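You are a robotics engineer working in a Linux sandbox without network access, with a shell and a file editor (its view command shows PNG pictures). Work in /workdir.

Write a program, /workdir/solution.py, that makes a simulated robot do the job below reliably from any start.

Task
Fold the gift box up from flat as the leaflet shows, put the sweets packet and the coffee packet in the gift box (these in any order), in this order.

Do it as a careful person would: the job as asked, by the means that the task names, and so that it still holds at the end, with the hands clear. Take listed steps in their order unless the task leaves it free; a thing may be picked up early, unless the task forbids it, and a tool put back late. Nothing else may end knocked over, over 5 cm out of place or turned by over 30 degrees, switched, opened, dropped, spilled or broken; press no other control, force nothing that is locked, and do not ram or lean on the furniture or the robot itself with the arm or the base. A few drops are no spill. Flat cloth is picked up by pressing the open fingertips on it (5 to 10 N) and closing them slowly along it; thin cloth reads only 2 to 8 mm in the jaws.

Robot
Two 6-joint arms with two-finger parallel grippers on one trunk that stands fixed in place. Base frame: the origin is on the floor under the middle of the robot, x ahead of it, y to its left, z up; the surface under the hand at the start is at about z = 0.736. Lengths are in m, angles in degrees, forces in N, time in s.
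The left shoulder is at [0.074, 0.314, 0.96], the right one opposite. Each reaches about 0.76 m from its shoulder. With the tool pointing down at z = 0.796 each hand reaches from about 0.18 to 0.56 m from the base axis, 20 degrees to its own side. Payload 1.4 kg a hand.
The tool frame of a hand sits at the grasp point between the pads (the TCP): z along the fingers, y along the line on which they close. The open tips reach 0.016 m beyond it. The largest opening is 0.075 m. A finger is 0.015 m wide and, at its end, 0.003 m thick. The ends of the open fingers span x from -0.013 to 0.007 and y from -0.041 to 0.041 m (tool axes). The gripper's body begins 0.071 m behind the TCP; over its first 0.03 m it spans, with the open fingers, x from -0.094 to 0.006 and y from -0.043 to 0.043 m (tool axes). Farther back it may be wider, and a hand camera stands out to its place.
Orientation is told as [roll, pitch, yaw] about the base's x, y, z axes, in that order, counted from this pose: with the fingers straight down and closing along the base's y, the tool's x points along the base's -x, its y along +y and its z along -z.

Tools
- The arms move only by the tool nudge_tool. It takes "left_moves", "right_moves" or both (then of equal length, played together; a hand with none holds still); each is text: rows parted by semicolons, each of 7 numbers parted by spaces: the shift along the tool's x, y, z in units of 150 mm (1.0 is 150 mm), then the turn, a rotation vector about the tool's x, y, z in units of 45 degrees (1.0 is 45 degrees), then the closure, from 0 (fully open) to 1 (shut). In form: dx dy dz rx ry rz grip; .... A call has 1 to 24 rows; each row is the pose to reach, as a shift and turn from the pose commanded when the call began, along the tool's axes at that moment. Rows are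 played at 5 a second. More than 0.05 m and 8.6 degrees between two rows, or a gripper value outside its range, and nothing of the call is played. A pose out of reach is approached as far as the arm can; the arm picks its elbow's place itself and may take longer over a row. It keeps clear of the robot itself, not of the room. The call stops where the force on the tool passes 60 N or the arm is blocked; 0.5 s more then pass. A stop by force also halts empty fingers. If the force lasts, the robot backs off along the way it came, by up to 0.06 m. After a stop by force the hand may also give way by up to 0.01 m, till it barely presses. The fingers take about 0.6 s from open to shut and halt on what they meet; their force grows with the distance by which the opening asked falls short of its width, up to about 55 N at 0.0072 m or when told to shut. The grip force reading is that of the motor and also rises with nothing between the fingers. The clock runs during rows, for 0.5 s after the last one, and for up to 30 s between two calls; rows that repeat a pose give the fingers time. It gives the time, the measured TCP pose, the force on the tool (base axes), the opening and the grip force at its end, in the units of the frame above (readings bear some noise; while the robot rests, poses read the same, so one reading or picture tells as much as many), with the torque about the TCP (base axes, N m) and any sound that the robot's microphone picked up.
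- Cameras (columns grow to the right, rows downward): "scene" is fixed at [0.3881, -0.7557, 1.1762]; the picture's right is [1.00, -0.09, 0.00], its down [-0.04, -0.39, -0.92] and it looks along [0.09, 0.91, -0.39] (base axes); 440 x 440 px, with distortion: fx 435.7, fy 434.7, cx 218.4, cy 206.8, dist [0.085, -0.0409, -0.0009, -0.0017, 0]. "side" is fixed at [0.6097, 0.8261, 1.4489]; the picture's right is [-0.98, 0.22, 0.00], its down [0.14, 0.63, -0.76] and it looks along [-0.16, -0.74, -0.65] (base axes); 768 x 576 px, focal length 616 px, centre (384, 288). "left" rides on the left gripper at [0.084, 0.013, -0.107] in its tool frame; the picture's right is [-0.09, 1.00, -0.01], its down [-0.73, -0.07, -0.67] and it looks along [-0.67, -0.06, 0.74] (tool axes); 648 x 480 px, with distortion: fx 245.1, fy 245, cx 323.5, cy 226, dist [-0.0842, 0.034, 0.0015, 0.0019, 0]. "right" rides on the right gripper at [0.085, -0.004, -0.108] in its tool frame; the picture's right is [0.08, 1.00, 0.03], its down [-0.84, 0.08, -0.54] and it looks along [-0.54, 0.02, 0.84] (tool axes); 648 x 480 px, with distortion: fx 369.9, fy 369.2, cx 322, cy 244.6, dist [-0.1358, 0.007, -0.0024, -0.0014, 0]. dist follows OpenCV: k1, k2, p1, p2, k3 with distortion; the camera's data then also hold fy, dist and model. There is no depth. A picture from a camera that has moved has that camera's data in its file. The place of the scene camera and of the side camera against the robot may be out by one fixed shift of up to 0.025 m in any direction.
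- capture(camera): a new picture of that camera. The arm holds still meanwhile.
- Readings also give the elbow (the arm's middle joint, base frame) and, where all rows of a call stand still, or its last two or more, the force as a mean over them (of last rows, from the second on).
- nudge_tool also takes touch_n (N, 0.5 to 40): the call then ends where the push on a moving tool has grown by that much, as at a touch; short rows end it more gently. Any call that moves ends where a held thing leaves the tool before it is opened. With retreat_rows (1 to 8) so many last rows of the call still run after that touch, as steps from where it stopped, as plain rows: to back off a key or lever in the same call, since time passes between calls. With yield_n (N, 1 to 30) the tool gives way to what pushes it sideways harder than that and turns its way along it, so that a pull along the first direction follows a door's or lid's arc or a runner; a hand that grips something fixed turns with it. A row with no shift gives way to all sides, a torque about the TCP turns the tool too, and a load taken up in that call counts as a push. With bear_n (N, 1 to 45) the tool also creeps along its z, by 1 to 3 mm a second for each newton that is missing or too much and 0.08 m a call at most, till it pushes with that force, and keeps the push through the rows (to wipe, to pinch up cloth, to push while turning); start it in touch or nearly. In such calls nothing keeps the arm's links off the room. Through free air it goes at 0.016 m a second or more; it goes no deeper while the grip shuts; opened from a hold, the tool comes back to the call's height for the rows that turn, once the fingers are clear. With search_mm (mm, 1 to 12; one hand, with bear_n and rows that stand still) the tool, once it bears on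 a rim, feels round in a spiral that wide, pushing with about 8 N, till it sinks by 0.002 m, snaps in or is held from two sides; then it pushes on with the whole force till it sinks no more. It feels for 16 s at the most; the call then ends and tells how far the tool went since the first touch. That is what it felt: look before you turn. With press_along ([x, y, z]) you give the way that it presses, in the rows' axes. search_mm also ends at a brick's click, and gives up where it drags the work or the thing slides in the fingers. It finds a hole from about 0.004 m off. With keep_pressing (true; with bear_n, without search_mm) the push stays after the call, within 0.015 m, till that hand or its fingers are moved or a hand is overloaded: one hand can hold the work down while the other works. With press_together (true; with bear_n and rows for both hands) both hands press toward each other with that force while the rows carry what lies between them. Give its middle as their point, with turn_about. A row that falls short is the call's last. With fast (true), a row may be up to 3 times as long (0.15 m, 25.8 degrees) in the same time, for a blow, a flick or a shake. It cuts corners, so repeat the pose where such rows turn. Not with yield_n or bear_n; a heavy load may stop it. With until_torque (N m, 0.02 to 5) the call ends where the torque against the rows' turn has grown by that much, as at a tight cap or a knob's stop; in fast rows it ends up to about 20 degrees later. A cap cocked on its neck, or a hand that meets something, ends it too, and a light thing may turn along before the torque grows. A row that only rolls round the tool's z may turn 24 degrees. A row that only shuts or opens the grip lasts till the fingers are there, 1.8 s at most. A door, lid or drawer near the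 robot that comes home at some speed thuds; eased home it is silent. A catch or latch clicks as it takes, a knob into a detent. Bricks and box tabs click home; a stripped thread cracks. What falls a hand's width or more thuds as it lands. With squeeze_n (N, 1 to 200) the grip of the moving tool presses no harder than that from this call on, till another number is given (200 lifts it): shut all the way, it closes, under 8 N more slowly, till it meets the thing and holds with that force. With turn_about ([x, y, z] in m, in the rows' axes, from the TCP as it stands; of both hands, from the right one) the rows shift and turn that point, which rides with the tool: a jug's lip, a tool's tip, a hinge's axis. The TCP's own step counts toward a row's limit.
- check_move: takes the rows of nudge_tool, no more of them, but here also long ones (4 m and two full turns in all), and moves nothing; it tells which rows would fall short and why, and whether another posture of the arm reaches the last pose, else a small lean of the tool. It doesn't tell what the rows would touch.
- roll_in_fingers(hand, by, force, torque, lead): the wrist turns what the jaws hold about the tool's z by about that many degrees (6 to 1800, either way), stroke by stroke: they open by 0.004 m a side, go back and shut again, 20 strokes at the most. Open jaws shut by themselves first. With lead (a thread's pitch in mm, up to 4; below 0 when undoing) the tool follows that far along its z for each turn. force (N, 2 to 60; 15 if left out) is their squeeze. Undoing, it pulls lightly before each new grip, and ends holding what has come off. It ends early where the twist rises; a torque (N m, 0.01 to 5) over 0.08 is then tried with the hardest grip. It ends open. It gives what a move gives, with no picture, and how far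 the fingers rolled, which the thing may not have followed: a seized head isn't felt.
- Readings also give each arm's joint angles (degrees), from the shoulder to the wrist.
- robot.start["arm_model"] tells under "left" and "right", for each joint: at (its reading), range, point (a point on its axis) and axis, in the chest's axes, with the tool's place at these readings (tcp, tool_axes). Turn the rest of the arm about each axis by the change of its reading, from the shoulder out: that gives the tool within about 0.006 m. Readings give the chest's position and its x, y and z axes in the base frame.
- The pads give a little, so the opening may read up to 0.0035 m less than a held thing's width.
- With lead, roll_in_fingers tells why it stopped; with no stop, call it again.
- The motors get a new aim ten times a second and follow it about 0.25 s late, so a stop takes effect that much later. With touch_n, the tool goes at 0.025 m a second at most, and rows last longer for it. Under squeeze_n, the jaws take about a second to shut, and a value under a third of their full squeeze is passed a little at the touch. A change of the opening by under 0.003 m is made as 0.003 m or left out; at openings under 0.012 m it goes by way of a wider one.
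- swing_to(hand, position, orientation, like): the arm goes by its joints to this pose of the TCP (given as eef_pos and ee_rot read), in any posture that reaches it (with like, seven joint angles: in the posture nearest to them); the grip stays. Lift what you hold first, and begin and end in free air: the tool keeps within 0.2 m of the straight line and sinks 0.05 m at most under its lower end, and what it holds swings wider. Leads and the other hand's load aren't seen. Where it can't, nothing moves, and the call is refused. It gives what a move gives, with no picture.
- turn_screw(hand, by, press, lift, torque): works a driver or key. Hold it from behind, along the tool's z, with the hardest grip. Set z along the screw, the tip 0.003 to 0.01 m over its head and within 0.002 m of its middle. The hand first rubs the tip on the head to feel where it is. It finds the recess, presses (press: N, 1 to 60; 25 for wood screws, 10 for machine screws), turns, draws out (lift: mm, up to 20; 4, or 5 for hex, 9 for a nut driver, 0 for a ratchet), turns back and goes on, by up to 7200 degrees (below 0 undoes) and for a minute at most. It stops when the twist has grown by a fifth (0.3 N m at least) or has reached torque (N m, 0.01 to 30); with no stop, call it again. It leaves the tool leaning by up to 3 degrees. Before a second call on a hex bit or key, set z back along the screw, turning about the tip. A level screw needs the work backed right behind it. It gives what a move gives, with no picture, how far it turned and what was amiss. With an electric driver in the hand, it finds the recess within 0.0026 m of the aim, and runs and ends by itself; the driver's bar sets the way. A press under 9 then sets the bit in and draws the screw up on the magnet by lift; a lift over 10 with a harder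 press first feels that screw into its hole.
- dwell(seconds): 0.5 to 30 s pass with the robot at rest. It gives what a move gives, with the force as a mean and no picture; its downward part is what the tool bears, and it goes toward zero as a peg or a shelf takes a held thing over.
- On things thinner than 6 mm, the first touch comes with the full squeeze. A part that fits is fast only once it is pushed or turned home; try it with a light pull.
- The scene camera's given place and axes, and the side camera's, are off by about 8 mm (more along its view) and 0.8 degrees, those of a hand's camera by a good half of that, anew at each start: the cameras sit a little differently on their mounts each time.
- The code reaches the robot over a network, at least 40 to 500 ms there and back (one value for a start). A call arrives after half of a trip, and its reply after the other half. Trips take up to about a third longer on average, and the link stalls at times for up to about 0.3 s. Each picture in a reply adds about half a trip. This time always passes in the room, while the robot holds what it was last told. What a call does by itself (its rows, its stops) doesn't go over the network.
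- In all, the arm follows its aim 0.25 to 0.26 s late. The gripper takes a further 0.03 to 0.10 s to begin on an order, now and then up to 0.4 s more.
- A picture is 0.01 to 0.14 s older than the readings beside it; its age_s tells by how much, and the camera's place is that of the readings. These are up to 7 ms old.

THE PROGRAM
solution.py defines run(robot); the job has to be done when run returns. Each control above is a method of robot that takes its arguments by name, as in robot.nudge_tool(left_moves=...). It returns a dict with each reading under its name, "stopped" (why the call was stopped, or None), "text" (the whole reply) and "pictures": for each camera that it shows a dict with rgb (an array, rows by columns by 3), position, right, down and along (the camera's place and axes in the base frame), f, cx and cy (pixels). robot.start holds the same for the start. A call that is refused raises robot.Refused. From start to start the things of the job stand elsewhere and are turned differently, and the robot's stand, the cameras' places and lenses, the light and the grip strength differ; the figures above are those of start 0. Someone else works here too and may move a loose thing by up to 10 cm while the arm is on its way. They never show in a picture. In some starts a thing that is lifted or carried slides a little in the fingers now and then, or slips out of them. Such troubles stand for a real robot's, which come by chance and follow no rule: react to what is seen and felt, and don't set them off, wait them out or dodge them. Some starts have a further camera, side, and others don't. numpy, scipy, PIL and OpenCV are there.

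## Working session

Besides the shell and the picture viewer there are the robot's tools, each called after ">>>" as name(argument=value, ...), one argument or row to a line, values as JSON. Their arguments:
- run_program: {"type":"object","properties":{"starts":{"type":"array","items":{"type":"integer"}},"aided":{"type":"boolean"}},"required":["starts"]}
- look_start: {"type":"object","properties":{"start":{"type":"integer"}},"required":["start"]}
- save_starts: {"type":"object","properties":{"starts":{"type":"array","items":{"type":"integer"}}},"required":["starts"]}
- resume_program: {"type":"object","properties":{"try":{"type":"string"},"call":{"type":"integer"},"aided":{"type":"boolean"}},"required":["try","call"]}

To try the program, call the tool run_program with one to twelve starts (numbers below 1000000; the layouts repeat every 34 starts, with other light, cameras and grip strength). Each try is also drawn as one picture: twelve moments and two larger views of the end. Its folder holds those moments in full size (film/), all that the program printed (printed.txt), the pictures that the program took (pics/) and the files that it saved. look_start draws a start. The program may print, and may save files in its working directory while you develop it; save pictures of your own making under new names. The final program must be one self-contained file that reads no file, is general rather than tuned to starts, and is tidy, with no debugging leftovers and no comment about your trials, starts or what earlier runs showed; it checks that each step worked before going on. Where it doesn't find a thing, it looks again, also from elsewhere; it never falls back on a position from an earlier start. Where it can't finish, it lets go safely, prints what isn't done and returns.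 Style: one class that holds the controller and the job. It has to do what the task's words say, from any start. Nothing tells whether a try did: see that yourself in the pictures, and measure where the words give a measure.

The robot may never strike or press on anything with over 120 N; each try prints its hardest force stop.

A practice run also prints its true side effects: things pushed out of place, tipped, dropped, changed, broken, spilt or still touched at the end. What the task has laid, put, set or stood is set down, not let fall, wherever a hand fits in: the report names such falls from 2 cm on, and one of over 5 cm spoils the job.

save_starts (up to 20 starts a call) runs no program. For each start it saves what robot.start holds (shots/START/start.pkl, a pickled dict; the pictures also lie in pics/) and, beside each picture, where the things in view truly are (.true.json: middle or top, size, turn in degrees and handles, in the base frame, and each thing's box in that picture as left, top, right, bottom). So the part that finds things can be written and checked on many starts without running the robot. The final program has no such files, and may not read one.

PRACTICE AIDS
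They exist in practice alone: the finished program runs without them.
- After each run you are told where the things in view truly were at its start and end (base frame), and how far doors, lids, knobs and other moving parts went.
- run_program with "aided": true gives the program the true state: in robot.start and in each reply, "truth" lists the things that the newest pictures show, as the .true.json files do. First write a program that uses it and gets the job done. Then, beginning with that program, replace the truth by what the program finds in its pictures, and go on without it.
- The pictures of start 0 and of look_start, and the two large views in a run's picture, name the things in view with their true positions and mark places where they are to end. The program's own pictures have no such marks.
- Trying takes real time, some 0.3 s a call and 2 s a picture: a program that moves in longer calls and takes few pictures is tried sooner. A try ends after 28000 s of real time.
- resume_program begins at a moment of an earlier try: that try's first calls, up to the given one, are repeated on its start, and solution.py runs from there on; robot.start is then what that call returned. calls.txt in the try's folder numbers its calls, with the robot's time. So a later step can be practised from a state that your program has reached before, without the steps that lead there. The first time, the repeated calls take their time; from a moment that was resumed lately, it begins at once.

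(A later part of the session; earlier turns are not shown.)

>>> run_program(
  starts=[102,107,92,93,99,72,75,89,94,97,90,77],
)

```text
start 102: the program ran to its end; ended at 661 s after 436 calls; force stops 0; side effects: none; picture: runs/091_start102/film.png
truly, at the start (base frame, m): gift box middle [0.516, 0.12, 0.737], turned 108.0 degrees; sweets packet middle [0.522, 0.42, 0.752], turned -14.0 degrees; gift box inside top [0.512, 0.118, 0.739], turned 108.0 degrees; coffee packet middle [0.474, -0.263, 0.752], turned -168.0 degrees; gift box right inner wall middle [0.453, 0.311, 0.737], turned to 0.0 degrees (shut 90.0, open 0.0); gift box right wall top middle [0.463, 0.281, 0.737], turned to 0.0 degrees (shut 90.0, open 0.0); gift box right back ear middle [0.384, 0.218, 0.737], turned to 0.0 degrees (shut 90.0, open 0.0); gift box right outer wall middle [0.473, 0.25, 0.737], turned to 0.0 degrees (shut 90.0, open 0.0); gift box right front ear middle [0.564, 0.277, 0.737], turned to 0.0 degrees (shut 90.0, open 0.0); gift box back wall middle [0.425, 0.09, 0.737], turned to 0.0 degrees (shut 90.0, open 0.0); gift box front wall middle [0.607, 0.149, 0.737], turned to 0.0 degrees (shut 90.0, open 0.0); gift box left back ear middle [0.468, -0.038, 0.737], turned to 0.0 degrees (shut 90.0, open 0.0); gift box left outer wall middle [0.559, -0.011, 0.737], turned to 0.0 degrees (shut 90.0, open 0.0); gift box left front ear middle [0.648, 0.021, 0.737], turned to 0.0 degrees (shut 90.0, open 0.0)
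truly, at the end (base frame, m): gift box middle [0.422, -0.009, 0.737], turned 86.0 degrees; sweets packet middle [0.417, 0.042, 0.755], turned -4.0 degrees; gift box inside top [0.418, -0.009, 0.739], turned 86.0 degrees; coffee packet middle [0.417, -0.054, 0.755], turned 176.0 degrees; gift box left wall top middle [0.415, -0.114, 0.795], turned to 89.8 degrees (shut 90.0, open 0.0); gift box right wall top middle [0.428, 0.096, 0.796], turned to 86.3 degrees (shut 90.0, open 0.0); gift box left outer wall middle [0.415, -0.117, 0.767], turned to 89.5 degrees (shut 90.0, open 0.0); gift box right outer wall middle [0.429, 0.1, 0.767], turned to 89.5 degrees (shut 90.0, open 0.0); gift box left inner wall middle [0.415, -0.11, 0.767], turned to 89.5 degrees (shut 90.0, open 0.0); gift box left front ear middle [0.452, -0.116, 0.765], turned to 89.6 degrees (shut 90.0, open 0.0); gift box right inner wall middle [0.428, 0.092, 0.767], turned to 92.9 degrees (shut 90.0, open 0.0); gift box left back ear middle [0.378, -0.111, 0.765], turned to 89.6 degrees (shut 90.0, open 0.0); gift box right back ear middle [0.391, 0.098, 0.765], turned to 89.6 degrees (shut 90.0, open 0.0); gift box right front ear middle [0.465, 0.094, 0.765], turned to 89.6 degrees (shut 90.0, open 0.0); gift box front wall middle [0.488, -0.013, 0.767], turned to 90.1 degrees (shut 90.0, open 0.0); gift box back wall middle [0.355, -0.005, 0.767], turned to 89.4 degrees (shut 90.0, open 0.0)
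truly, parts that move: gift box right inner wall turns from 90 (shut) to 0 (open) degrees: 0 at the start, 0 to 106.2 on the way, 92.9 at the end; gift box right wall top turns from 90 (shut) to 0 (open) degrees: 0 at the start, 0 to 99.4 on the way, 86.3 at the end; gift box right back ear turns from 90 (shut) to 0 (open) degrees: 0 at the start, -12.4 to 147.8 on the way, 89.6 at the end; gift box right outer wall turns from 90 (shut) to 0 (open) degrees: 0 at the start, 0 to 90.3 on the way, 89.5 at the end; gift box right front ear turns from 90 (shut) to 0 (open) degrees: 0 at the start, 0 to 152.3 on the way, 89.6 at the end; gift box back wall turns from 90 (shut) to 0 (open) degrees: 0 at the start, 0 to 143.8 on the way, 89.4 at the end; gift box front wall turns from 90 (shut) to 0 (open) degrees: 0 at the start, 0 to 114.3 on the way, 90.1 at the end; gift box left back ear turns from 90 (shut) to 0 (open) degrees: 0 at the start, -12.4 to 152.1 on the way, 89.6 at the end
The box is folded and both packets are in it.

start 107: the program ran to its end; ended at 645 s after 425 calls; force stops 0; side effects: none; picture: runs/091_start107/film.png
truly, at the start (base frame, m): gift box middle [0.516, -0.186, 0.737], turned 104.0 degrees; sweets packet middle [0.505, 0.144, 0.75], turned -60.0 degrees; gift box inside top [0.512, -0.187, 0.739], turned 104.0 degrees; coffee packet middle [0.339, -0.445, 0.754], turned -178.0 degrees; gift box left back ear middle [0.457, -0.339, 0.737], turned to 0.0 degrees (shut 90.0, open 0.0); gift box back wall middle [0.423, -0.209, 0.737], turned to 0.0 degrees (shut 90.0, open 0.0); gift box left outer wall middle [0.55, -0.319, 0.737], turned to 0.0 degrees (shut 90.0, open 0.0); gift box right back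 ear middle [0.392, -0.078, 0.737], turned to 0.0 degrees (shut 90.0, open 0.0); gift box left wall top middle [0.557, -0.35, 0.737], turned to 0.0 degrees (shut 90.0, open 0.0); gift box left inner wall middle [0.565, -0.381, 0.737], turned to 0.0 degrees (shut 90.0, open 0.0); gift box right outer wall middle [0.482, -0.052, 0.737], turned to 0.0 degrees (shut 90.0, open 0.0); gift box right wall top middle [0.474, -0.021, 0.737], turned to 0.0 degrees (shut 90.0, open 0.0); gift box left front ear middle [0.64, -0.293, 0.737], turned to 0.0 degrees (shut 90.0, open 0.0); gift box front wall middle [0.609, -0.162, 0.737], turned to 0.0 degrees (shut 90.0, open 0.0); gift box right inner wall middle [0.467, 0.01, 0.737], turned to 0.0 degrees (shut 90.0, open 0.0)
truly, at the end (base frame, m): gift box middle [0.39, -0.005, 0.737], turned 89.0 degrees; sweets packet middle [0.394, 0.04, 0.753], turned -2.0 degrees; gift box inside top [0.386, -0.005, 0.739], turned 89.0 degrees; coffee packet middle [0.387, -0.05, 0.757], turned 177.0 degrees; gift box left wall top middle [0.388, -0.11, 0.796], turned to 89.4 degrees (shut 90.0, open 0.0); gift box right wall top middle [0.392, 0.1, 0.796], turned to 89.0 degrees (shut 90.0, open 0.0); gift box left outer wall middle [0.387, -0.114, 0.767], turned to 89.5 degrees (shut 90.0, open 0.0); gift box right outer wall middle [0.392, 0.103, 0.767], turned to 89.5 degrees (shut 90.0, open 0.0); gift box left inner wall middle [0.388, -0.107, 0.767], turned to 89.9 degrees (shut 90.0, open 0.0); gift box left back ear middle [0.351, -0.109, 0.766], turned to 89.6 degrees (shut 90.0, open 0.0); gift box left front ear middle [0.425, -0.111, 0.766], turned to 89.6 degrees (shut 90.0, open 0.0); gift box right inner wall middle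 [0.392, 0.096, 0.767], turned to 90.3 degrees (shut 90.0, open 0.0); gift box right front ear middle [0.429, 0.099, 0.766], turned to 89.6 degrees (shut 90.0, open 0.0); gift box back wall middle [0.323, -0.004, 0.767], turned to 89.4 degrees (shut 90.0, open 0.0); gift box front wall middle [0.457, -0.007, 0.767], turned to 89.2 degrees (shut 90.0, open 0.0); leaflet middle [0.78, -0.379, 0.869], turned -99.0 degrees
truly, parts that move: gift box left back ear turns from 90 (shut) to 0 (open) degrees: 0 at the start, -26.1 to 145.6 on the way, 89.6 at the end; gift box back wall turns from 90 (shut) to 0 (open) degrees: 0 at the start, 0 to 147.7 on the way, 89.4 at the end; gift box left outer wall turns from 90 (shut) to 0 (open) degrees: 0 at the start, -0.1 to 90.2 on the way, 89.5 at the end; gift box right back ear turns from 90 (shut) to 0 (open) degrees: 0 at the start, -26.1 to 147.1 on the way, 89.6 at the end; gift box left wall top turns from 90 (shut) to 0 (open) degrees: 0 at the start, 0 to 98.6 on the way, 89.4 at the end; gift box left inner wall turns from 90 (shut) to 0 (open) degrees: 0 at the start, 0 to 107.7 on the way, 89.9 at the end; gift box right outer wall turns from 90 (shut) to 0 (open) degrees: 0 at the start, 0 to 90.4 on the way, 89.5 at the end; gift box right wall top turns from 90 (shut) to 0 (open) degrees: 0 at the start, -0.1 to 98.4 on the way, 89 at the end
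The box is folded and both packets are in it.

start 92: the program ran to its end; ended at 639 s after 412 calls; force stops 0; side effects: none; picture: runs/091_start92/film.png
truly, at the start (base frame, m): gift box middle [0.415, -0.119, 0.746], turned -1.0 degrees; sweets packet middle [0.52, 0.222, 0.76], turned 110.0 degrees; gift box inside top [0.415, -0.115, 0.747], turned -1.0 degrees; coffee packet middle [0.377, -0.386, 0.762], turned -15.0 degrees; gift box left back ear middle [0.283, -0.022, 0.746], turned to 0.0 degrees (shut 90.0, open 0.0); gift box back wall middle [0.418, -0.024, 0.746], turned to 0.0 degrees (shut 90.0, open 0.0); gift box left front ear middle [0.278, -0.21, 0.746], turned to 0.0 degrees (shut 90.0, open 0.0); gift box front wall middle [0.413, -0.215, 0.746], turned to 0.0 degrees (shut 90.0, open 0.0); gift box left outer wall middle [0.278, -0.116, 0.746], turned to 0.0 degrees (shut 90.0, open 0.0); gift box left wall top middle [0.245, -0.115, 0.746], turned to 0.0 degrees (shut 90.0, open 0.0); gift box left inner wall middle [0.214, -0.114, 0.746], turned to 0.0 degrees (shut 90.0, open 0.0); gift box right back ear middle [0.552, -0.028, 0.746], turned to 0.0 degrees (shut 90.0, open 0.0); gift box right front ear middle [0.548, -0.217, 0.746], turned to 0.0 degrees (shut 90.0, open 0.0); gift box right outer wall middle [0.553, -0.123, 0.746], turned to 0.0 degrees (shut 90.0, open 0.0); gift box right wall top middle [0.585, -0.123, 0.746], turned to 0.0 degrees (shut 90.0, open 0.0); gift box right inner wall middle [0.617, -0.124, 0.746], turned to 0.0 degrees (shut 90.0, open 0.0)
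truly, at the end (base frame, m): gift box middle [0.392, 0.0, 0.746], turned 90.0 degrees; sweets packet middle [0.386, 0.046, 0.763], turned -179.0 degrees; coffee packet middle [0.391, -0.048, 0.765], turned 0.0 degrees; gift box left wall top middle [0.392, -0.106, 0.804], turned to 87.8 degrees (shut 90.0, open 0.0); gift box right wall top middle [0.392, 0.105, 0.804], turned to 91.7 degrees (shut 90.0, open 0.0); gift box left outer wall middle [0.392, -0.109, 0.775], turned to 89.5 degrees (shut 90.0, open 0.0); gift box left inner wall middle [0.392, -0.102, 0.775], turned to 91.5 degrees (shut 90.0, open 0.0); gift box right outer wall middle [0.392, 0.108, 0.775], turned to 89.5 degrees (shut 90.0, open 0.0); gift box left front ear middle [0.429, -0.105, 0.774], turned to 89.6 degrees (shut 90.0, open 0.0); gift box left back ear middle [0.355, -0.105, 0.774], turned to 89.6 degrees (shut 90.0, open 0.0); gift box right inner wall middle [0.392, 0.101, 0.775], turned to 87.5 degrees (shut 90.0, open 0.0); gift box right back ear middle [0.355, 0.105, 0.774], turned to 89.6 degrees (shut 90.0, open 0.0); gift box right front ear middle [0.429, 0.105, 0.774], turned to 89.6 degrees (shut 90.0, open 0.0); gift box front wall middle [0.459, 0.0, 0.775], turned to 89.2 degrees (shut 90.0, open 0.0); gift box back wall middle [0.325, 0.0, 0.775], turned to 89.4 degrees (shut 90.0, open 0.0); leaflet middle [0.769, 0.058, 0.877], turned -92.0 degrees
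truly, parts that move: gift box left back ear turns from 90 (shut) to 0 (open) degrees: 0 at the start, -10.4 to 148 on the way, 89.6 at the end; gift box back wall turns from 90 (shut) to 0 (open) degrees: 0 at the start, 0 to 142 on the way, 89.4 at the end; gift box left front ear turns from 90 (shut) to 0 (open) degrees: 0 at the start, 0 to 156.8 on the way, 89.6 at the end; gift box front wall turns from 90 (shut) to 0 (open) degrees: 0 at the start, 0 to 112.3 on the way, 89.2 at the end; gift box left outer wall turns from 90 (shut) to 0 (open) degrees: 0 at the start, 0 to 89.8 on the way, 89.5 at the end; gift box left wall top turns from 90 (shut) to 0 (open) degrees: 0 at the start, 0 to 98.5 on the way, 87.8 at the end; gift box left inner wall turns from 90 (shut) to 0 (open) degrees: 0 at the start, 0 to 105.7 on the way, 91.5 at the end; gift box right back ear turns from 90 (shut) to 0 (open) degrees: 0 at the start, -10.4 to 148.8 on the way, 89.6 at the end
The box is folded and both packets are in it.

start 93: the program ran to its end; ended at 765 s after 440 calls; force stops 0; side effects: none; picture: runs/091_start93/film.png
truly, at the start (base frame, m): gift box middle [0.41, -0.206, 0.748], turned -103.0 degrees; sweets packet middle [0.509, 0.112, 0.762], turned -115.0 degrees; gift box inside top [0.414, -0.207, 0.75], turned -103.0 degrees; coffee packet middle [0.292, -0.464, 0.763], turned -51.0 degrees; gift box right front ear middle [0.288, -0.315, 0.748], turned to 0.0 degrees (shut 90.0, open 0.0); gift box front wall middle [0.317, -0.184, 0.748], turned to 0.0 degrees (shut 90.0, open 0.0); gift box right outer wall middle [0.379, -0.34, 0.748], turned to 0.0 degrees (shut 90.0, open 0.0); gift box right wall top middle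 [0.371, -0.371, 0.748], turned to 0.0 degrees (shut 90.0, open 0.0); gift box right inner wall middle [0.364, -0.402, 0.748], turned to 0.0 degrees (shut 90.0, open 0.0); gift box right back ear middle [0.471, -0.358, 0.748], turned to 0.0 degrees (shut 90.0, open 0.0); gift box back wall middle [0.503, -0.228, 0.748], turned to 0.0 degrees (shut 90.0, open 0.0); gift box left front ear middle [0.349, -0.053, 0.748], turned to 0.0 degrees (shut 90.0, open 0.0); gift box left outer wall middle [0.442, -0.072, 0.748], turned to 0.0 degrees (shut 90.0, open 0.0); gift box left wall top middle [0.449, -0.04, 0.748], turned to 0.0 degrees (shut 90.0, open 0.0); gift box left back ear middle [0.533, -0.096, 0.748], turned to 0.0 degrees (shut 90.0, open 0.0); gift box left inner wall middle [0.457, -0.009, 0.748], turned to 0.0 degrees (shut 90.0, open 0.0)
truly, at the end (base frame, m): gift box middle [0.384, 0.006, 0.748], turned -91.0 degrees; sweets packet middle [0.384, 0.05, 0.765], turned 179.0 degrees; gift box inside top [0.388, 0.006, 0.75], turned -91.0 degrees; coffee packet middle [0.388, -0.04, 0.766], turned -1.0 degrees; gift box right wall top middle [0.383, -0.1, 0.807], turned to 88.0 degrees (shut 90.0, open 0.0); gift box left wall top middle [0.386, 0.111, 0.806], turned to 92.5 degrees (shut 90.0, open 0.0); gift box right outer wall middle [0.383, -0.103, 0.778], turned to 89.5 degrees (shut 90.0, open 0.0); gift box left outer wall middle [0.386, 0.114, 0.778], turned to 89.5 degrees (shut 90.0, open 0.0); gift box right inner wall middle [0.383, -0.096, 0.778], turned to 91.3 degrees (shut 90.0, open 0.0); gift box right back ear middle [0.42, -0.1, 0.777], turned to 89.6 degrees (shut 90.0, open 0.0); gift box left inner wall middle [0.386, 0.107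, 0.778], turned to 86.8 degrees (shut 90.0, open 0.0); gift box right front ear middle [0.346, -0.099, 0.777], turned to 89.6 degrees (shut 90.0, open 0.0); gift box left front ear middle [0.349, 0.111, 0.777], turned to 89.6 degrees (shut 90.0, open 0.0); gift box left back ear middle [0.423, 0.11, 0.777], turned to 89.6 degrees (shut 90.0, open 0.0); gift box back wall middle [0.451, 0.005, 0.778], turned to 89.2 degrees (shut 90.0, open 0.0); gift box front wall middle [0.318, 0.006, 0.778], turned to 89.4 degrees (shut 90.0, open 0.0)
truly, parts that move: gift box right front ear turns from 90 (shut) to 0 (open) degrees: 0 at the start, -21.6 to 148.9 on the way, 89.6 at the end; gift box front wall turns from 90 (shut) to 0 (open) degrees: 0 at the start, 0 to 146.4 on the way, 89.4 at the end; gift box right outer wall turns from 90 (shut) to 0 (open) degrees: 0 at the start, -0.1 to 89.9 on the way, 89.5 at the end; gift box right wall top turns from 90 (shut) to 0 (open) degrees: 0 at the start, 0 to 99 on the way, 88 at the end; gift box right inner wall turns from 90 (shut) to 0 (open) degrees: 0 at the start, 0 to 107.7 on the way, 91.3 at the end; gift box right back ear turns from 90 (shut) to 0 (open) degrees: 0 at the start, 0 to 154.8 on the way, 89.6 at the end; gift box back wall turns from 90 (shut) to 0 (open) degrees: 0 at the start, 0 to 112.2 on the way, 89.2 at the end; gift box left front ear turns from 90 (shut) to 0 (open) degrees: 0 at the start, -21.6 to 149.1 on the way, 89.6 at the end
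Setback with putting the sweets aside: the sweets packet is not in the jaws
The box is folded and both packets are in it.

start 99: the program ran to its end; ended at 709 s after 430 calls; force stops 0; side effects: gift sweets broken; gift coffee broken; picture: runs/091_start99/film.png
truly, at the start (base frame, m): gift box middle [0.435, -0.21, 0.751], turned -27.0 degrees; sweets packet middle [0.596, 0.13, 0.765], turned 97.0 degrees; gift box inside top [0.437, -0.206, 0.753], turned -27.0 degrees; coffee packet middle [0.409, -0.509, 0.768], turned -1.0 degrees; gift box left front ear middle [0.272, -0.233, 0.751], turned to 0.0 degrees (shut 90.0, open 0.0); gift box front wall middle [0.392, -0.295, 0.751], turned to 0.0 degrees (shut 90.0, open 0.0); gift box right front ear middle [0.513, -0.354, 0.751], turned to 0.0 degrees (shut 90.0, open 0.0); gift box left outer wall middle [0.312, -0.148, 0.751], turned to 0.0 degrees (shut 90.0, open 0.0)
truly, at the end (base frame, m): gift box middle [0.391, 0.006, 0.751], turned 89.0 degrees; sweets packet middle [0.393, 0.05, 0.768], turned 178.0 degrees; gift box inside top [0.387, 0.006, 0.753], turned 89.0 degrees; coffee packet middle [0.392, -0.038, 0.771], turned -1.0 degrees; gift box left wall top middle [0.39, -0.1, 0.809], turned to 93.0 degrees (shut 90.0, open 0.0); gift box right wall top middle [0.392, 0.111, 0.809], turned to 91.3 degrees (shut 90.0, open 0.0); gift box left outer wall middle [0.39, -0.103, 0.78], turned to 89.5 degrees (shut 90.0, open 0.0); gift box right outer wall middle [0.392, 0.114, 0.78], turned to 89.5 degrees (shut 90.0, open 0.0); gift box left inner wall middle [0.39, -0.096, 0.78], turned to 86.3 degrees (shut 90.0, open 0.0); gift box left front ear middle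 [0.428, -0.1, 0.779], turned to 89.6 degrees (shut 90.0, open 0.0); gift box right inner wall middle [0.392, 0.107, 0.781], turned to 88.0 degrees (shut 90.0, open 0.0); gift box left back ear middle [0.353, -0.099, 0.779], turned to 89.6 degrees (shut 90.0, open 0.0); gift box right back ear middle [0.355, 0.111, 0.779], turned to 89.6 degrees (shut 90.0, open 0.0); gift box right front ear middle [0.429, 0.11, 0.779], turned to 89.6 degrees (shut 90.0, open 0.0); gift box front wall middle [0.458, 0.005, 0.78], turned to 89.3 degrees (shut 90.0, open 0.0); gift box back wall middle [0.325, 0.006, 0.78], turned to 89.5 degrees (shut 90.0, open 0.0)
truly, parts that move: gift box left front ear turns from 90 (shut) to 0 (open) degrees: 0 at the start, 0 to 152.6 on the way, 89.6 at the end; gift box front wall turns from 90 (shut) to 0 (open) degrees: 0 at the start, 0 to 112.2 on the way, 89.3 at the end; gift box right front ear turns from 90 (shut) to 0 (open) degrees: 0 at the start, 0 to 154.3 on the way, 89.6 at the end; gift box left outer wall turns from 90 (shut) to 0 (open) degrees: 0 at the start, 0 to 89.8 on the way, 89.5 at the end; gift box left back ear turns from 90 (shut) to 0 (open) degrees: 0 at the start, -21.8 to 147.9 on the way, 89.6 at the end; gift box left wall top turns from 90 (shut) to 0 (open) degrees: 0 at the start, 0 to 98.3 on the way, 93 at the end; gift box back wall turns from 90 (shut) to 0 (open) degrees: 0 at the start, 0 to 146.9 on the way, 89.5 at the end; gift box right outer wall turns from 90 (shut) to 0 (open) degrees: 0 at the start, 0 to 90.4 on the way, 89.5 at the end
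The box is folded and both packets are in it.

start 72: the program ran to its end; ended at 850 s after 543 calls; force stops 0; side effects: none; picture: runs/091_start72/film.png
truly, at the start (base frame, m): gift box middle [0.407, -0.094, 0.732], turned -87.0 degrees; sweets packet middle [0.253, 0.223, 0.745], turned -95.0 degrees; gift box inside top [0.411, -0.094, 0.734], turned -87.0 degrees; coffee packet middle [0.424, -0.394, 0.749], turned 28.0 degrees; gift box right inner wall middle [0.417, -0.295, 0.732], turned to 0.0 degrees (shut 90.0, open 0.0); gift box right wall top middle [0.415, -0.263, 0.732], turned to 0.0 degrees (shut 90.0, open 0.0); gift box right outer wall middle [0.414, -0.231, 0.732], turned to 0.0 degrees (shut 90.0, open 0.0); gift box right front ear middle [0.319, -0.233, 0.732], turned to 0.0 degrees (shut 90.0, open 0.0); gift box left front ear middle [0.306, 0.036, 0.732], turned to 0.0 degrees (shut 90.0, open 0.0); gift box right back ear middle [0.508, -0.224, 0.732], turned to 0.0 degrees (shut 90.0, open 0.0); gift box left wall top middle [0.398, 0.076, 0.732], turned to 0.0 degrees (shut 90.0, open 0.0); gift box left inner wall middle [0.397, 0.108, 0.732], turned to 0.0 degrees (shut 90.0, open 0.0); gift box left outer wall middle [0.4, 0.044, 0.732], turned to 0.0 degrees (shut 90.0, open 0.0); gift box front wall middle [0.311, -0.099, 0.732], turned to 0.0 degrees (shut 90.0, open 0.0); gift box back wall middle [0.502, -0.089, 0.732], turned to 0.0 degrees (shut 90.0, open 0.0); gift box left back ear middle [0.494, 0.045, 0.732], turned to 0.0 degrees (shut 90.0, open 0.0)
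truly, at the end (base frame, m): gift box middle [0.393, -0.003, 0.732], turned -93.0 degrees; sweets packet middle [0.391, 0.045, 0.748], turned -2.0 degrees; gift box inside top [0.397, -0.003, 0.734], turned -93.0 degrees; coffee packet middle [0.388, -0.05, 0.752], turned -3.0 degrees; gift box right wall top middle [0.388, -0.108, 0.79], turned to 89.0 degrees (shut 90.0, open 0.0); gift box left wall top middle [0.398, 0.102, 0.79], turned to 92.7 degrees (shut 90.0, open 0.0); gift box right outer wall middle [0.388, -0.112, 0.761], turned to 89.5 degrees (shut 90.0, open 0.0); gift box right inner wall middle [0.388, -0.105, 0.762], turned to 90.3 degrees (shut 90.0, open 0.0); gift box left outer wall middle [0.398, 0.105, 0.761], turned to 89.5 degrees (shut 90.0, open 0.0); gift box right back ear middle [0.425, -0.11, 0.76], turned to 89.6 degrees (shut 90.0, open 0.0); gift box left inner wall middle [0.398, 0.098, 0.761], turned to 86.6 degrees (shut 90.0, open 0.0); gift box right front ear middle [0.351, -0.106, 0.76], turned to 89.6 degrees (shut 90.0, open 0.0); gift box left front ear middle [0.361, 0.104, 0.76], turned to 89.6 degrees (shut 90.0, open 0.0); gift box left back ear middle [0.435, 0.1, 0.76], turned to 89.6 degrees (shut 90.0, open 0.0); gift box back wall middle [0.46, -0.006, 0.761], turned to 89.2 degrees (shut 90.0, open 0.0); gift box front wall middle [0.326, 0.0, 0.761], turned to 89.4 degrees (shut 90.0, open 0.0)
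truly, parts that move: gift box right inner wall turns from 90 (shut) to 0 (open) degrees: 0 at the start, 0 to 105.6 on the way, 90.3 at the end; gift box right wall top turns from 90 (shut) to 0 (open) degrees: 0 at the start, 0 to 98.9 on the way, 89 at the end; gift box right outer wall turns from 90 (shut) to 0 (open) degrees: 0 at the start, 0 to 90.4 on the way, 89.5 at the end; gift box right front ear turns from 90 (shut) to 0 (open) degrees: 0 at the start, -17.6 to 150.6 on the way, 89.6 at the end; gift box left front ear turns from 90 (shut) to 0 (open) degrees: 0 at the start, -17.6 to 150.9 on the way, 89.6 at the end; gift box right back ear turns from 90 (shut) to 0 (open) degrees: 0 at the start, 0 to 157.7 on the way, 89.6 at the end; gift box left wall top turns from 90 (shut) to 0 (open) degrees: 0 at the start, -0.1 to 99 on the way, 92.7 at the end; gift box left inner wall turns from 90 (shut) to 0 (open) degrees: 0 at the start, 0 to 105.5 on the way, 86.6 at the end
Setback with raising the long walls: the wall has slipped out of the jaws
The box is folded and both packets are in it.

start 75: the program ran to its end; ended at 673 s after 423 calls; force stops 0; side effects: none; picture: runs/091_start75/film.png
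truly, at the start (base frame, m): gift box middle [0.497, -0.104, 0.735], turned -66.0 degrees; sweets packet middle [0.42, 0.241, 0.749], turned -172.0 degrees; gift box inside top [0.501, -0.102, 0.737], turned -66.0 degrees; coffee packet middle [0.451, -0.468, 0.752], turned -84.0 degrees; gift box left inner wall middle [0.416, 0.081, 0.735], turned to 0.0 degrees (shut 90.0, open 0.0); gift box front wall middle [0.409, -0.142, 0.735], turned to 0.0 degrees (shut 90.0, open 0.0); gift box left wall top middle [0.429, 0.052, 0.735], turned to 0.0 degrees (shut 90.0, open 0.0); gift box left front ear middle [0.356, -0.019, 0.735], turned to 0.0 degrees (shut 90.0, open 0.0); gift box left outer wall middle [0.442, 0.022, 0.735], turned to 0.0 degrees (shut 90.0, open 0.0); gift box right front ear middle [0.465, -0.265, 0.735], turned to 0.0 degrees (shut 90.0, open 0.0); gift box left back ear middle [0.529, 0.057, 0.735], turned to 0.0 degrees (shut 90.0, open 0.0); gift box right outer wall middle [0.552, -0.23, 0.735], turned to 0.0 degrees (shut 90.0, open 0.0); gift box right wall top middle [0.565, -0.259, 0.735], turned to 0.0 degrees (shut 90.0, open 0.0); gift box right inner wall middle [0.578, -0.289, 0.735], turned to 0.0 degrees (shut 90.0, open 0.0); gift box back wall middle [0.585, -0.065, 0.735], turned to 0.0 degrees (shut 90.0, open 0.0); gift box right back ear middle [0.637, -0.189, 0.735], turned to 0.0 degrees (shut 90.0, open 0.0)
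truly, at the end (base frame, m): gift box middle [0.378, -0.004, 0.735], turned -93.0 degrees; sweets packet middle [0.379, 0.043, 0.752], turned 176.0 degrees; gift box inside top [0.382, -0.005, 0.737], turned -93.0 degrees; coffee packet middle [0.368, -0.051, 0.755], turned -4.0 degrees; gift box left wall top middle [0.384, 0.101, 0.793], turned to 90.7 degrees (shut 90.0, open 0.0); gift box right wall top middle [0.372, -0.109, 0.793], turned to 91.8 degrees (shut 90.0, open 0.0); gift box left outer wall middle [0.385, 0.104, 0.764], turned to 89.5 degrees (shut 90.0, open 0.0); gift box right outer wall middle [0.371, -0.113, 0.764], turned to 89.5 degrees (shut 90.0, open 0.0); gift box left inner wall middle [0.384, 0.097, 0.764], turned to 88.6 degrees (shut 90.0, open 0.0); gift box left front ear middle [0.348, 0.103, 0.763], turned to 89.6 degrees (shut 90.0, open 0.0); gift box right inner wall middle [0.372, -0.106, 0.764], turned to 87.5 degrees (shut 90.0, open 0.0); gift box left back ear middle [0.421, 0.098, 0.763], turned to 89.6 degrees (shut 90.0, open 0.0); gift box right back ear middle [0.409, -0.112, 0.763], turned to 89.6 degrees (shut 90.0, open 0.0); gift box right front ear middle [0.335, -0.107, 0.763], turned to 89.6 degrees (shut 90.0, open 0.0); gift box front wall middle [0.311, 0.0, 0.764], turned to 89.5 degrees (shut 90.0, open 0.0); gift box back wall middle [0.445, -0.008, 0.764], turned to 89.3 degrees (shut 90.0, open 0.0)
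truly, parts that move: gift box left inner wall turns from 90 (shut) to 0 (open) degrees: 0 at the start, 0 to 106 on the way, 88.6 at the end; gift box front wall turns from 90 (shut) to 0 (open) degrees: 0 at the start, 0 to 146.3 on the way, 89.5 at the end; gift box left wall top turns from 90 (shut) to 0 (open) degrees: 0 at the start, 0 to 98 on the way, 90.7 at the end; gift box left front ear turns from 90 (shut) to 0 (open) degrees: 0 at the start, -21.2 to 146 on the way, 89.6 at the end; gift box left outer wall turns from 90 (shut) to 0 (open) degrees: 0 at the start, 0 to 90.4 on the way, 89.5 at the end; gift box right front ear turns from 90 (shut) to 0 (open) degrees: 0 at the start, -21.2 to 150.4 on the way, 89.6 at the end; gift box left back ear turns from 90 (shut) to 0 (open) degrees: 0 at the start, 0 to 161.1 on the way, 89.6 at the end; gift box right outer wall turns from 90 (shut) to 0 (open) degrees: 0 at the start, 0 to 90.4 on the way, 89.5 at the end
The box is folded and both packets are in it.

start 89: the program ran to its end; ended at 716 s after 417 calls; force stops 0; side effects: none; picture: runs/091_start89/film.png
truly, at the start (base frame, m): gift box middle [0.479, 0.035, 0.739], turned 140.0 degrees; sweets packet middle [0.489, 0.367, 0.752], turned 110.0 degrees; gift box inside top [0.476, 0.032, 0.741], turned 140.0 degrees; coffee packet middle [0.596, -0.278, 0.755], turned -77.0 degrees; gift box right inner wall middle [0.325, 0.165, 0.739], turned to 0.0 degrees (shut 90.0, open 0.0); gift box right wall top middle [0.349, 0.145, 0.739], turned to 0.0 degrees (shut 90.0, open 0.0); gift box right outer wall middle [0.374, 0.124, 0.739], turned to 0.0 degrees (shut 90.0, open 0.0); gift box right back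 ear middle [0.315, 0.05, 0.739], turned to 0.0 degrees (shut 90.0, open 0.0); gift box right front ear middle [0.437, 0.194, 0.739], turned to 0.0 degrees (shut 90.0, open 0.0); gift box back wall middle [0.417, -0.038, 0.739], turned to 0.0 degrees (shut 90.0, open 0.0); gift box front wall middle [0.541, 0.108, 0.739], turned to 0.0 degrees (shut 90.0, open 0.0); gift box left outer wall middle [0.584, -0.054, 0.739], turned to 0.0 degrees (shut 90.0, open 0.0); gift box left back ear middle [0.521, -0.124, 0.739], turned to 0.0 degrees (shut 90.0, open 0.0); gift box left front ear middle [0.643, 0.019, 0.739], turned to 0.0 degrees (shut 90.0, open 0.0)
truly, at the end (base frame, m): gift box middle [0.375, -0.001, 0.739], turned 90.0 degrees; sweets packet middle [0.375, 0.046, 0.755], turned 178.0 degrees; gift box inside top [0.371, -0.001, 0.74], turned 90.0 degrees; coffee packet middle [0.378, -0.048, 0.758], turned -180.0 degrees; gift box right wall top middle [0.376, 0.105, 0.797], turned to 90.4 degrees (shut 90.0, open 0.0); gift box left wall top middle [0.374, -0.106, 0.797], turned to 90.6 degrees (shut 90.0, open 0.0); gift box right outer wall middle [0.376, 0.108, 0.768], turned to 89.5 degrees (shut 90.0, open 0.0); gift box left outer wall middle [0.374, -0.109, 0.768], turned to 89.5 degrees (shut 90.0, open 0.0); gift box right inner wall middle [0.376, 0.101, 0.768], turned to 88.9 degrees (shut 90.0, open 0.0); gift box left inner wall middle [0.374, -0.102, 0.768], turned to 88.7 degrees (shut 90.0, open 0.0); gift box right front ear middle [0.413, 0.104, 0.767], turned to 89.6 degrees (shut 90.0, open 0.0); gift box right back ear middle [0.339, 0.105, 0.767], turned to 89.6 degrees (shut 90.0, open 0.0); gift box left front ear middle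 [0.412, -0.106, 0.767], turned to 89.6 degrees (shut 90.0, open 0.0); gift box left back ear middle [0.337, -0.106, 0.767], turned to 89.6 degrees (shut 90.0, open 0.0); gift box front wall middle [0.442, -0.001, 0.768], turned to 89.2 degrees (shut 90.0, open 0.0); gift box back wall middle [0.308, 0.0, 0.768], turned to 89.4 degrees (shut 90.0, open 0.0)
truly, parts that move: gift box right inner wall turns from 90 (shut) to 0 (open) degrees: 0 at the start, 0 to 104.7 on the way, 88.9 at the end; gift box right wall top turns from 90 (shut) to 0 (open) degrees: 0 at the start, 0 to 98.4 on the way, 90.4 at the end; gift box right outer wall turns from 90 (shut) to 0 (open) degrees: 0 at the start, 0 to 90.4 on the way, 89.5 at the end; gift box right back ear turns from 90 (shut) to 0 (open) degrees: 0 at the start, -23.7 to 145.7 on the way, 89.6 at the end; gift box right front ear turns from 90 (shut) to 0 (open) degrees: 0 at the start, 0 to 157.7 on the way, 89.6 at the end; gift box back wall turns from 90 (shut) to 0 (open) degrees: 0 at the start, 0 to 147.2 on the way, 89.4 at the end; gift box front wall turns from 90 (shut) to 0 (open) degrees: 0 at the start, 0 to 112.2 on the way, 89.2 at the end; gift box left outer wall turns from 90 (shut) to 0 (open) degrees: 0 at the start, 0 to 90.4 on the way, 89.5 at the end
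The box is folded and both packets are in it.

start 94: the program ran to its end; ended at 647 s after 426 calls; force stops 0; side effects: none; picture: runs/091_start94/film.png
truly, at the start (base frame, m): gift box middle [0.365, -0.008, 0.737], turned -106.0 degrees; sweets packet middle [0.428, 0.265, 0.749], turned 166.0 degrees; gift box inside top [0.369, -0.009, 0.738], turned -106.0 degrees; coffee packet middle [0.432, -0.356, 0.751], turned -33.0 degrees; gift box right outer wall middle [0.327, -0.14, 0.737], turned to 0.0 degrees (shut 90.0, open 0.0); gift box right wall top middle [0.318, -0.171, 0.737], turned to 0.0 degrees (shut 90.0, open 0.0); gift box right front ear middle [0.237, -0.111, 0.737], turned to 0.0 degrees (shut 90.0, open 0.0); gift box right inner wall middle [0.309, -0.202, 0.737], turned to 0.0 degrees (shut 90.0, open 0.0); gift box right back ear middle [0.418, -0.164, 0.737], turned to 0.0 degrees (shut 90.0, open 0.0); gift box front wall middle [0.273, 0.018, 0.737], turned to 0.0 degrees (shut 90.0, open 0.0); gift box left front ear middle [0.312, 0.147, 0.737], turned to 0.0 degrees (shut 90.0, open 0.0); gift box back wall middle [0.457, -0.035, 0.737], turned to 0.0 degrees (shut 90.0, open 0.0); gift box left outer wall middle [0.403, 0.124, 0.737], turned to 0.0 degrees (shut 90.0, open 0.0); gift box left wall top middle [0.412, 0.155, 0.737], turned to 0.0 degrees (shut 90.0, open 0.0); gift box left inner wall middle [0.421, 0.186, 0.737], turned to 0.0 degrees (shut 90.0, open 0.0); gift box left back ear middle [0.493, 0.095, 0.737], turned to 0.0 degrees (shut 90.0, open 0.0)
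truly, at the end (base frame, m): gift box middle [0.38, -0.005, 0.737], turned -91.0 degrees; sweets packet middle [0.378, 0.04, 0.752], turned 180.0 degrees; gift box inside top [0.384, -0.005, 0.738], turned -91.0 degrees; coffee packet middle [0.378, -0.051, 0.754], turned -2.0 degrees; gift box right wall top middle [0.377, -0.11, 0.795], turned to 89.0 degrees (shut 90.0, open 0.0); gift box left wall top middle [0.383, 0.1, 0.795], turned to 89.0 degrees (shut 90.0, open 0.0); gift box right outer wall middle [0.377, -0.114, 0.766], turned to 89.5 degrees (shut 90.0, open 0.0); gift box left outer wall middle [0.383, 0.103, 0.766], turned to 89.5 degrees (shut 90.0, open 0.0); gift box right inner wall middle [0.377, -0.107, 0.766], turned to 90.3 degrees (shut 90.0, open 0.0); gift box left inner wall middle [0.383, 0.096, 0.766], turned to 90.3 degrees (shut 90.0, open 0.0); gift box right back ear middle [0.414, -0.111, 0.765], turned to 89.6 degrees (shut 90.0, open 0.0); gift box right front ear middle [0.34, -0.109, 0.765], turned to 89.6 degrees (shut 90.0, open 0.0); gift box left front ear middle [0.346, 0.101, 0.765], turned to 89.6 degrees (shut 90.0, open 0.0); gift box left back ear middle [0.42, 0.099, 0.765], turned to 89.6 degrees (shut 90.0, open 0.0); gift box back wall middle [0.447, -0.007, 0.766], turned to 89.3 degrees (shut 90.0, open 0.0); gift box front wall middle [0.313, -0.003, 0.766], turned to 89.4 degrees (shut 90.0, open 0.0)
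truly, parts that move: gift box right outer wall turns from 90 (shut) to 0 (open) degrees: 0 at the start, -0.1 to 90.4 on the way, 89.5 at the end; gift box right wall top turns from 90 (shut) to 0 (open) degrees: 0 at the start, 0 to 98.3 on the way, 89 at the end; gift box right front ear turns from 90 (shut) to 0 (open) degrees: 0 at the start, -30.3 to 148.7 on the way, 89.6 at the end; gift box right inner wall turns from 90 (shut) to 0 (open) degrees: 0 at the start, 0 to 109 on the way, 90.3 at the end; gift box right back ear turns from 90 (shut) to 0 (open) degrees: 0 at the start, 0 to 155.8 on the way, 89.6 at the end; gift box front wall turns from 90 (shut) to 0 (open) degrees: 0 at the start, 0 to 149.2 on the way, 89.4 at the end; gift box left front ear turns from 90 (shut) to 0 (open) degrees: 0 at the start, -30.3 to 144.4 on the way, 89.6 at the end; gift box back wall turns from 90 (shut) to 0 (open) degrees: 0 at the start, 0 to 113.2 on the way, 89.3 at the end
The box is folded and both packets are in it.

start 97: the program ran to its end; ended at 747 s after 418 calls; force stops 0; side effects: gift sweets broken; gift coffee broken; picture: runs/091_start97/film.png
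truly, at the start (base frame, m): gift box middle [0.439, -0.029, 0.739], turned -73.0 degrees; sweets packet middle [0.351, 0.266, 0.753], turned 11.0 degrees; gift box inside top [0.443, -0.028, 0.74], turned -73.0 degrees; coffee packet middle [0.348, -0.41, 0.755], turned -43.0 degrees; gift box right front ear middle [0.389, -0.186, 0.739], turned to 0.0 degrees (shut 90.0, open 0.0); gift box right outer wall middle [0.48, -0.16, 0.739], turned to 0.0 degrees (shut 90.0, open 0.0); gift box front wall middle [0.348, -0.058, 0.739], turned to 0.0 degrees (shut 90.0, open 0.0); gift box right wall top middle [0.49, -0.191, 0.739], turned to 0.0 degrees (shut 90.0, open 0.0); gift box right inner wall middle [0.499, -0.222, 0.739], turned to 0.0 degrees (shut 90.0, open 0.0); gift box left front ear middle [0.309, 0.071, 0.739], turned to 0.0 degrees (shut 90.0, open 0.0); gift box left wall top middle [0.388, 0.133, 0.739], turned to 0.0 degrees (shut 90.0, open 0.0); gift box left outer wall middle [0.398, 0.102, 0.739], turned to 0.0 degrees (shut 90.0, open 0.0); gift box left inner wall middle [0.379, 0.163, 0.739], turned to 0.0 degrees (shut 90.0, open 0.0); gift box right back ear middle [0.569, -0.129, 0.739], turned to 0.0 degrees (shut 90.0, open 0.0); gift box back wall middle [0.53, -0.001, 0.739], turned to 0.0 degrees (shut 90.0, open 0.0); gift box left back ear middle [0.489, 0.128, 0.739], turned to 0.0 degrees (shut 90.0, open 0.0)
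truly, at the end (base frame, m): gift box middle [0.405, 0.005, 0.739], turned -89.0 degrees; sweets packet middle [0.398, 0.051, 0.756], turned 1.0 degrees; coffee packet middle [0.404, -0.043, 0.758], turned 0.0 degrees; gift box right wall top middle [0.406, -0.1, 0.797], turned to 85.1 degrees (shut 90.0, open 0.0); gift box left wall top middle [0.404, 0.111, 0.797], turned to 94.7 degrees (shut 90.0, open 0.0); gift box right outer wall middle [0.406, -0.103, 0.768], turned to 89.5 degrees (shut 90.0, open 0.0); gift box right inner wall middle [0.406, -0.096, 0.769], turned to 94.2 degrees (shut 90.0, open 0.0); gift box right front ear middle [0.369, -0.1, 0.767], turned to 89.6 degrees (shut 90.0, open 0.0); gift box left outer wall middle [0.404, 0.114, 0.768], turned to 89.5 degrees (shut 90.0, open 0.0); gift box right back ear middle [0.443, -0.099, 0.767], turned to 89.6 degrees (shut 90.0, open 0.0); gift box left inner wall middle [0.404, 0.107, 0.768], turned to 84.6 degrees (shut 90.0, open 0.0); gift box left back ear middle [0.441, 0.111, 0.767], turned to 89.6 degrees (shut 90.0, open 0.0); gift box left front ear middle [0.367, 0.11, 0.767], turned to 89.6 degrees (shut 90.0, open 0.0); gift box front wall middle [0.338, 0.005, 0.768], turned to 89.4 degrees (shut 90.0, open 0.0); gift box back wall middle [0.472, 0.006, 0.768], turned to 89.4 degrees (shut 90.0, open 0.0); leaflet middle [0.679, -0.265, 0.87], turned -109.0 degrees
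truly, parts that move: gift box right front ear turns from 90 (shut) to 0 (open) degrees: 0 at the start, -27.8 to 151.9 on the way, 89.6 at the end; gift box right outer wall turns from 90 (shut) to 0 (open) degrees: 0 at the start, 0 to 90.4 on the way, 89.5 at the end; gift box front wall turns from 90 (shut) to 0 (open) degrees: 0 at the start, 0 to 148.6 on the way, 89.4 at the end; gift box right wall top turns from 90 (shut) to 0 (open) degrees: 0 at the start, 0 to 97.1 on the way, 85.1 at the end; gift box right inner wall turns from 90 (shut) to 0 (open) degrees: 0 at the start, 0 to 106.7 on the way, 94.2 at the end; gift box left front ear turns from 90 (shut) to 0 (open) degrees: 0 at the start, -27.8 to 145.7 on the way, 89.6 at the end; gift box left wall top turns from 90 (shut) to 0 (open) degrees: 0 at the start, 0 to 98.5 on the way, 94.7 at the end; gift box left outer wall turns from 90 (shut) to 0 (open) degrees: 0 at the start, 0 to 90.4 on the way, 89.5 at the end
The box is folded and both packets are in it.

start 90: the program ran to its end; ended at 676 s after 433 calls; force stops 0; side effects: gift coffee broken; picture: runs/091_start90/film.png
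truly, at the start (base frame, m): gift box middle [0.367, -0.139, 0.747], turned -86.0 degrees; sweets packet middle [0.348, 0.305, 0.76], turned -14.0 degrees; gift box inside top [0.371, -0.139, 0.748], turned -86.0 degrees; coffee packet middle [0.245, -0.373, 0.762], turned -18.0 degrees; gift box left front ear middle [0.263, -0.011, 0.747], turned to 0.0 degrees (shut 90.0, open 0.0); gift box left inner wall middle [0.353, 0.062, 0.747], turned to 0.0 degrees (shut 90.0, open 0.0); gift box left wall top middle [0.355, 0.031, 0.747], turned to 0.0 degrees (shut 90.0, open 0.0); gift box left outer wall middle [0.357, -0.002, 0.747], turned to 0.0 degrees (shut 90.0, open 0.0); gift box right front ear middle [0.282, -0.28, 0.747], turned to 0.0 degrees (shut 90.0, open 0.0); gift box left back ear middle [0.452, 0.002, 0.747], turned to 0.0 degrees (shut 90.0, open 0.0); gift box front wall middle [0.271, -0.145, 0.747], turned to 0.0 degrees (shut 90.0, open 0.0); gift box right outer wall middle [0.376, -0.276, 0.747], turned to 0.0 degrees (shut 90.0, open 0.0); gift box right wall top middle [0.378, -0.308, 0.747], turned to 0.0 degrees (shut 90.0, open 0.0); gift box right inner wall middle [0.38, -0.34, 0.747], turned to 0.0 degrees (shut 90.0, open 0.0); gift box right back ear middle [0.47, -0.267, 0.747], turned to 0.0 degrees (shut 90.0, open 0.0); gift box back wall middle [0.462, -0.132, 0.747], turned to 0.0 degrees (shut 90.0, open 0.0)
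truly, at the end (base frame, m): gift box middle [0.38, -0.001, 0.747], turned -90.0 degrees; sweets packet middle [0.38, 0.043, 0.763], turned 0.0 degrees; gift box inside top [0.384, -0.001, 0.748], turned -90.0 degrees; coffee packet middle [0.378, -0.046, 0.765], turned -1.0 degrees; gift box right wall top middle [0.381, -0.106, 0.805], turned to 88.4 degrees (shut 90.0, open 0.0); gift box left wall top middle [0.379, 0.104, 0.805], turned to 91.7 degrees (shut 90.0, open 0.0); gift box right outer wall middle [0.381, -0.11, 0.776], turned to 89.5 degrees (shut 90.0, open 0.0); gift box right inner wall middle [0.381, -0.103, 0.776], turned to 90.9 degrees (shut 90.0, open 0.0); gift box left outer wall middle [0.379, 0.107, 0.776], turned to 89.5 degrees (shut 90.0, open 0.0); gift box right back ear middle [0.418, -0.106, 0.775], turned to 89.6 degrees (shut 90.0, open 0.0); gift box right front ear middle [0.344, -0.107, 0.775], turned to 89.6 degrees (shut 90.0, open 0.0); gift box left inner wall middle [0.379, 0.1, 0.776], turned to 87.5 degrees (shut 90.0, open 0.0); gift box left back ear middle [0.417, 0.104, 0.775], turned to 89.6 degrees (shut 90.0, open 0.0); gift box left front ear middle [0.342, 0.104, 0.775], turned to 89.6 degrees (shut 90.0, open 0.0); gift box back wall middle [0.447, -0.001, 0.776], turned to 89.3 degrees (shut 90.0, open 0.0); gift box front wall middle [0.313, -0.002, 0.776], turned to 89.4 degrees (shut 90.0, open 0.0)
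truly, parts that move: gift box left front ear turns from 90 (shut) to 0 (open) degrees: 0 at the start, -10.8 to 144.3 on the way, 89.6 at the end; gift box left inner wall turns from 90 (shut) to 0 (open) degrees: 0 at the start, 0 to 106.6 on the way, 87.5 at the end; gift box left wall top turns from 90 (shut) to 0 (open) degrees: 0 at the start, -0.1 to 99.6 on the way, 91.7 at the end; gift box left outer wall turns from 90 (shut) to 0 (open) degrees: 0 at the start, 0 to 90.4 on the way, 89.5 at the end; gift box right front ear turns from 90 (shut) to 0 (open) degrees: 0 at the start, -10.8 to 148.3 on the way, 89.6 at the end; gift box left back ear turns from 90 (shut) to 0 (open) degrees: 0 at the start, 0 to 152.8 on the way, 89.6 at the end; gift box front wall turns from 90 (shut) to 0 (open) degrees: 0 at the start, 0 to 142.8 on the way, 89.4 at the end; gift box right outer wall turns from 90 (shut) to 0 (open) degrees: 0 at the start, -0.1 to 90.4 on the way, 89.5 at the end
The box is folded and both packets are in it.

start 77: the program ran to its end; ended at 701 s after 435 calls; force stops 0; side effects: none; picture: runs/091_start77/film.png
truly, at the start (base frame, m): gift box middle [0.44, -0.061, 0.736], turned 133.0 degrees; sweets packet middle [0.23, 0.28, 0.75], turned -165.0 degrees; gift box inside top [0.438, -0.063, 0.737], turned 133.0 degrees; coffee packet middle [0.448, -0.308, 0.751], turned 111.0 degrees; gift box right wall top middle [0.325, 0.064, 0.736], turned to 0.0 degrees (shut 90.0, open 0.0); gift box right outer wall middle [0.347, 0.04, 0.736], turned to 0.0 degrees (shut 90.0, open 0.0); gift box right inner wall middle [0.303, 0.087, 0.736], turned to 0.0 degrees (shut 90.0, open 0.0); gift box right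 back ear middle [0.28, -0.026, 0.736], turned to 0.0 degrees (shut 90.0, open 0.0); gift box right front ear middle [0.418, 0.102, 0.736], turned to 0.0 degrees (shut 90.0, open 0.0); gift box back wall middle [0.37, -0.126, 0.736], turned to 0.0 degrees (shut 90.0, open 0.0); gift box front wall middle [0.511, 0.005, 0.736], turned to 0.0 degrees (shut 90.0, open 0.0); gift box left outer wall middle [0.534, -0.161, 0.736], turned to 0.0 degrees (shut 90.0, open 0.0); gift box left back ear middle [0.463, -0.223, 0.736], turned to 0.0 degrees (shut 90.0, open 0.0); gift box left front ear middle [0.601, -0.095, 0.736], turned to 0.0 degrees (shut 90.0, open 0.0); gift box left wall top middle [0.556, -0.185, 0.736], turned to 0.0 degrees (shut 90.0, open 0.0); gift box left inner wall middle [0.578, -0.208, 0.736], turned to 0.0 degrees (shut 90.0, open 0.0)
truly, at the end (base frame, m): gift box middle [0.374, 0.001, 0.736], turned 88.0 degrees; sweets packet middle [0.364, 0.051, 0.752], turned 178.0 degrees; gift box inside top [0.37, 0.001, 0.737], turned 88.0 degrees; coffee packet middle [0.366, -0.045, 0.754], turned 179.0 degrees; gift box left wall top middle [0.37, -0.104, 0.794], turned to 91.4 degrees (shut 90.0, open 0.0); gift box right wall top middle [0.377, 0.106, 0.794], turned to 89.9 degrees (shut 90.0, open 0.0); gift box left outer wall middle [0.37, -0.107, 0.765], turned to 89.5 degrees (shut 90.0, open 0.0); gift box right outer wall middle [0.377, 0.11, 0.765], turned to 89.5 degrees (shut 90.0, open 0.0); gift box left inner wall middle [0.37, -0.1, 0.765], turned to 87.9 degrees (shut 90.0, open 0.0); gift box right inner wall middle [0.377, 0.102, 0.765], turned to 89.4 degrees (shut 90.0, open 0.0); gift box left front ear middle [0.407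, -0.105, 0.764], turned to 89.6 degrees (shut 90.0, open 0.0); gift box left back ear middle [0.333, -0.103, 0.764], turned to 89.6 degrees (shut 90.0, open 0.0); gift box right front ear middle [0.414, 0.105, 0.764], turned to 89.6 degrees (shut 90.0, open 0.0); gift box front wall middle [0.44, -0.001, 0.765], turned to 89.2 degrees (shut 90.0, open 0.0); gift box back wall middle [0.307, 0.003, 0.765], turned to 89.4 degrees (shut 90.0, open 0.0); leaflet middle [0.748, -0.016, 0.867], turned -87.0 degrees
truly, parts that move: gift box right wall top turns from 90 (shut) to 0 (open) degrees: 0 at the start, 0 to 98.3 on the way, 89.9 at the end; gift box right outer wall turns from 90 (shut) to 0 (open) degrees: 0 at the start, 0 to 90 on the way, 89.5 at the end; gift box right inner wall turns from 90 (shut) to 0 (open) degrees: 0 at the start, 0 to 107.1 on the way, 89.4 at the end; gift box right back ear turns from 90 (shut) to 0 (open) degrees: 0 at the start, -31.7 to 143.8 on the way, 89.6 at the end; gift box right front ear turns from 90 (shut) to 0 (open) degrees: 0 at the start, 0 to 160.1 on the way, 89.6 at the end; gift box back wall turns from 90 (shut) to 0 (open) degrees: 0 at the start, 0 to 149.7 on the way, 89.4 at the end; gift box front wall turns from 90 (shut) to 0 (open) degrees: 0 at the start, 0 to 111.9 on the way, 89.2 at the end; gift box left outer wall turns from 90 (shut) to 0 (open) degrees: 0 at the start, -0.1 to 89.9 on the way, 89.5 at the end
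The box is folded and both packets are in it.
```

```bash
cd /workdir && tail -n 8 runs/091*/printed.txt | cut -c1-200
```

```text
==> runs/091_start102/printed.txt <==
The box is folded and both packets are in it.

==> runs/091_start107/printed.txt <==
The box is folded and both packets are in it.

==> runs/091_start72/printed.txt <==
Setback with raising the long walls: the wall has slipped out of the jaws
The box is folded and both packets are in it.

==> runs/091_start75/printed.txt <==
The box is folded and both packets are in it.

==> runs/091_start77/printed.txt <==
The box is folded and both packets are in it.

==> runs/091_start89/printed.txt <==
The box is folded and both packets are in it.

==> runs/091_start90/printed.txt <==
The box is folded and both packets are in it.

==> runs/091_start92/printed.txt <==
The box is folded and both packets are in it.

==> runs/091_start93/printed.txt <==
Setback with putting the sweets aside: the sweets packet is not in the jaws
The box is folded and both packets are in it.

==> runs/091_start94/printed.txt <==
The box is folded and both packets are in it.

==> runs/091_start97/printed.txt <==
The box is folded and both packets are in it.

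==> runs/091_start99/printed.txt <==
The box is folded and both packets are in it.
```

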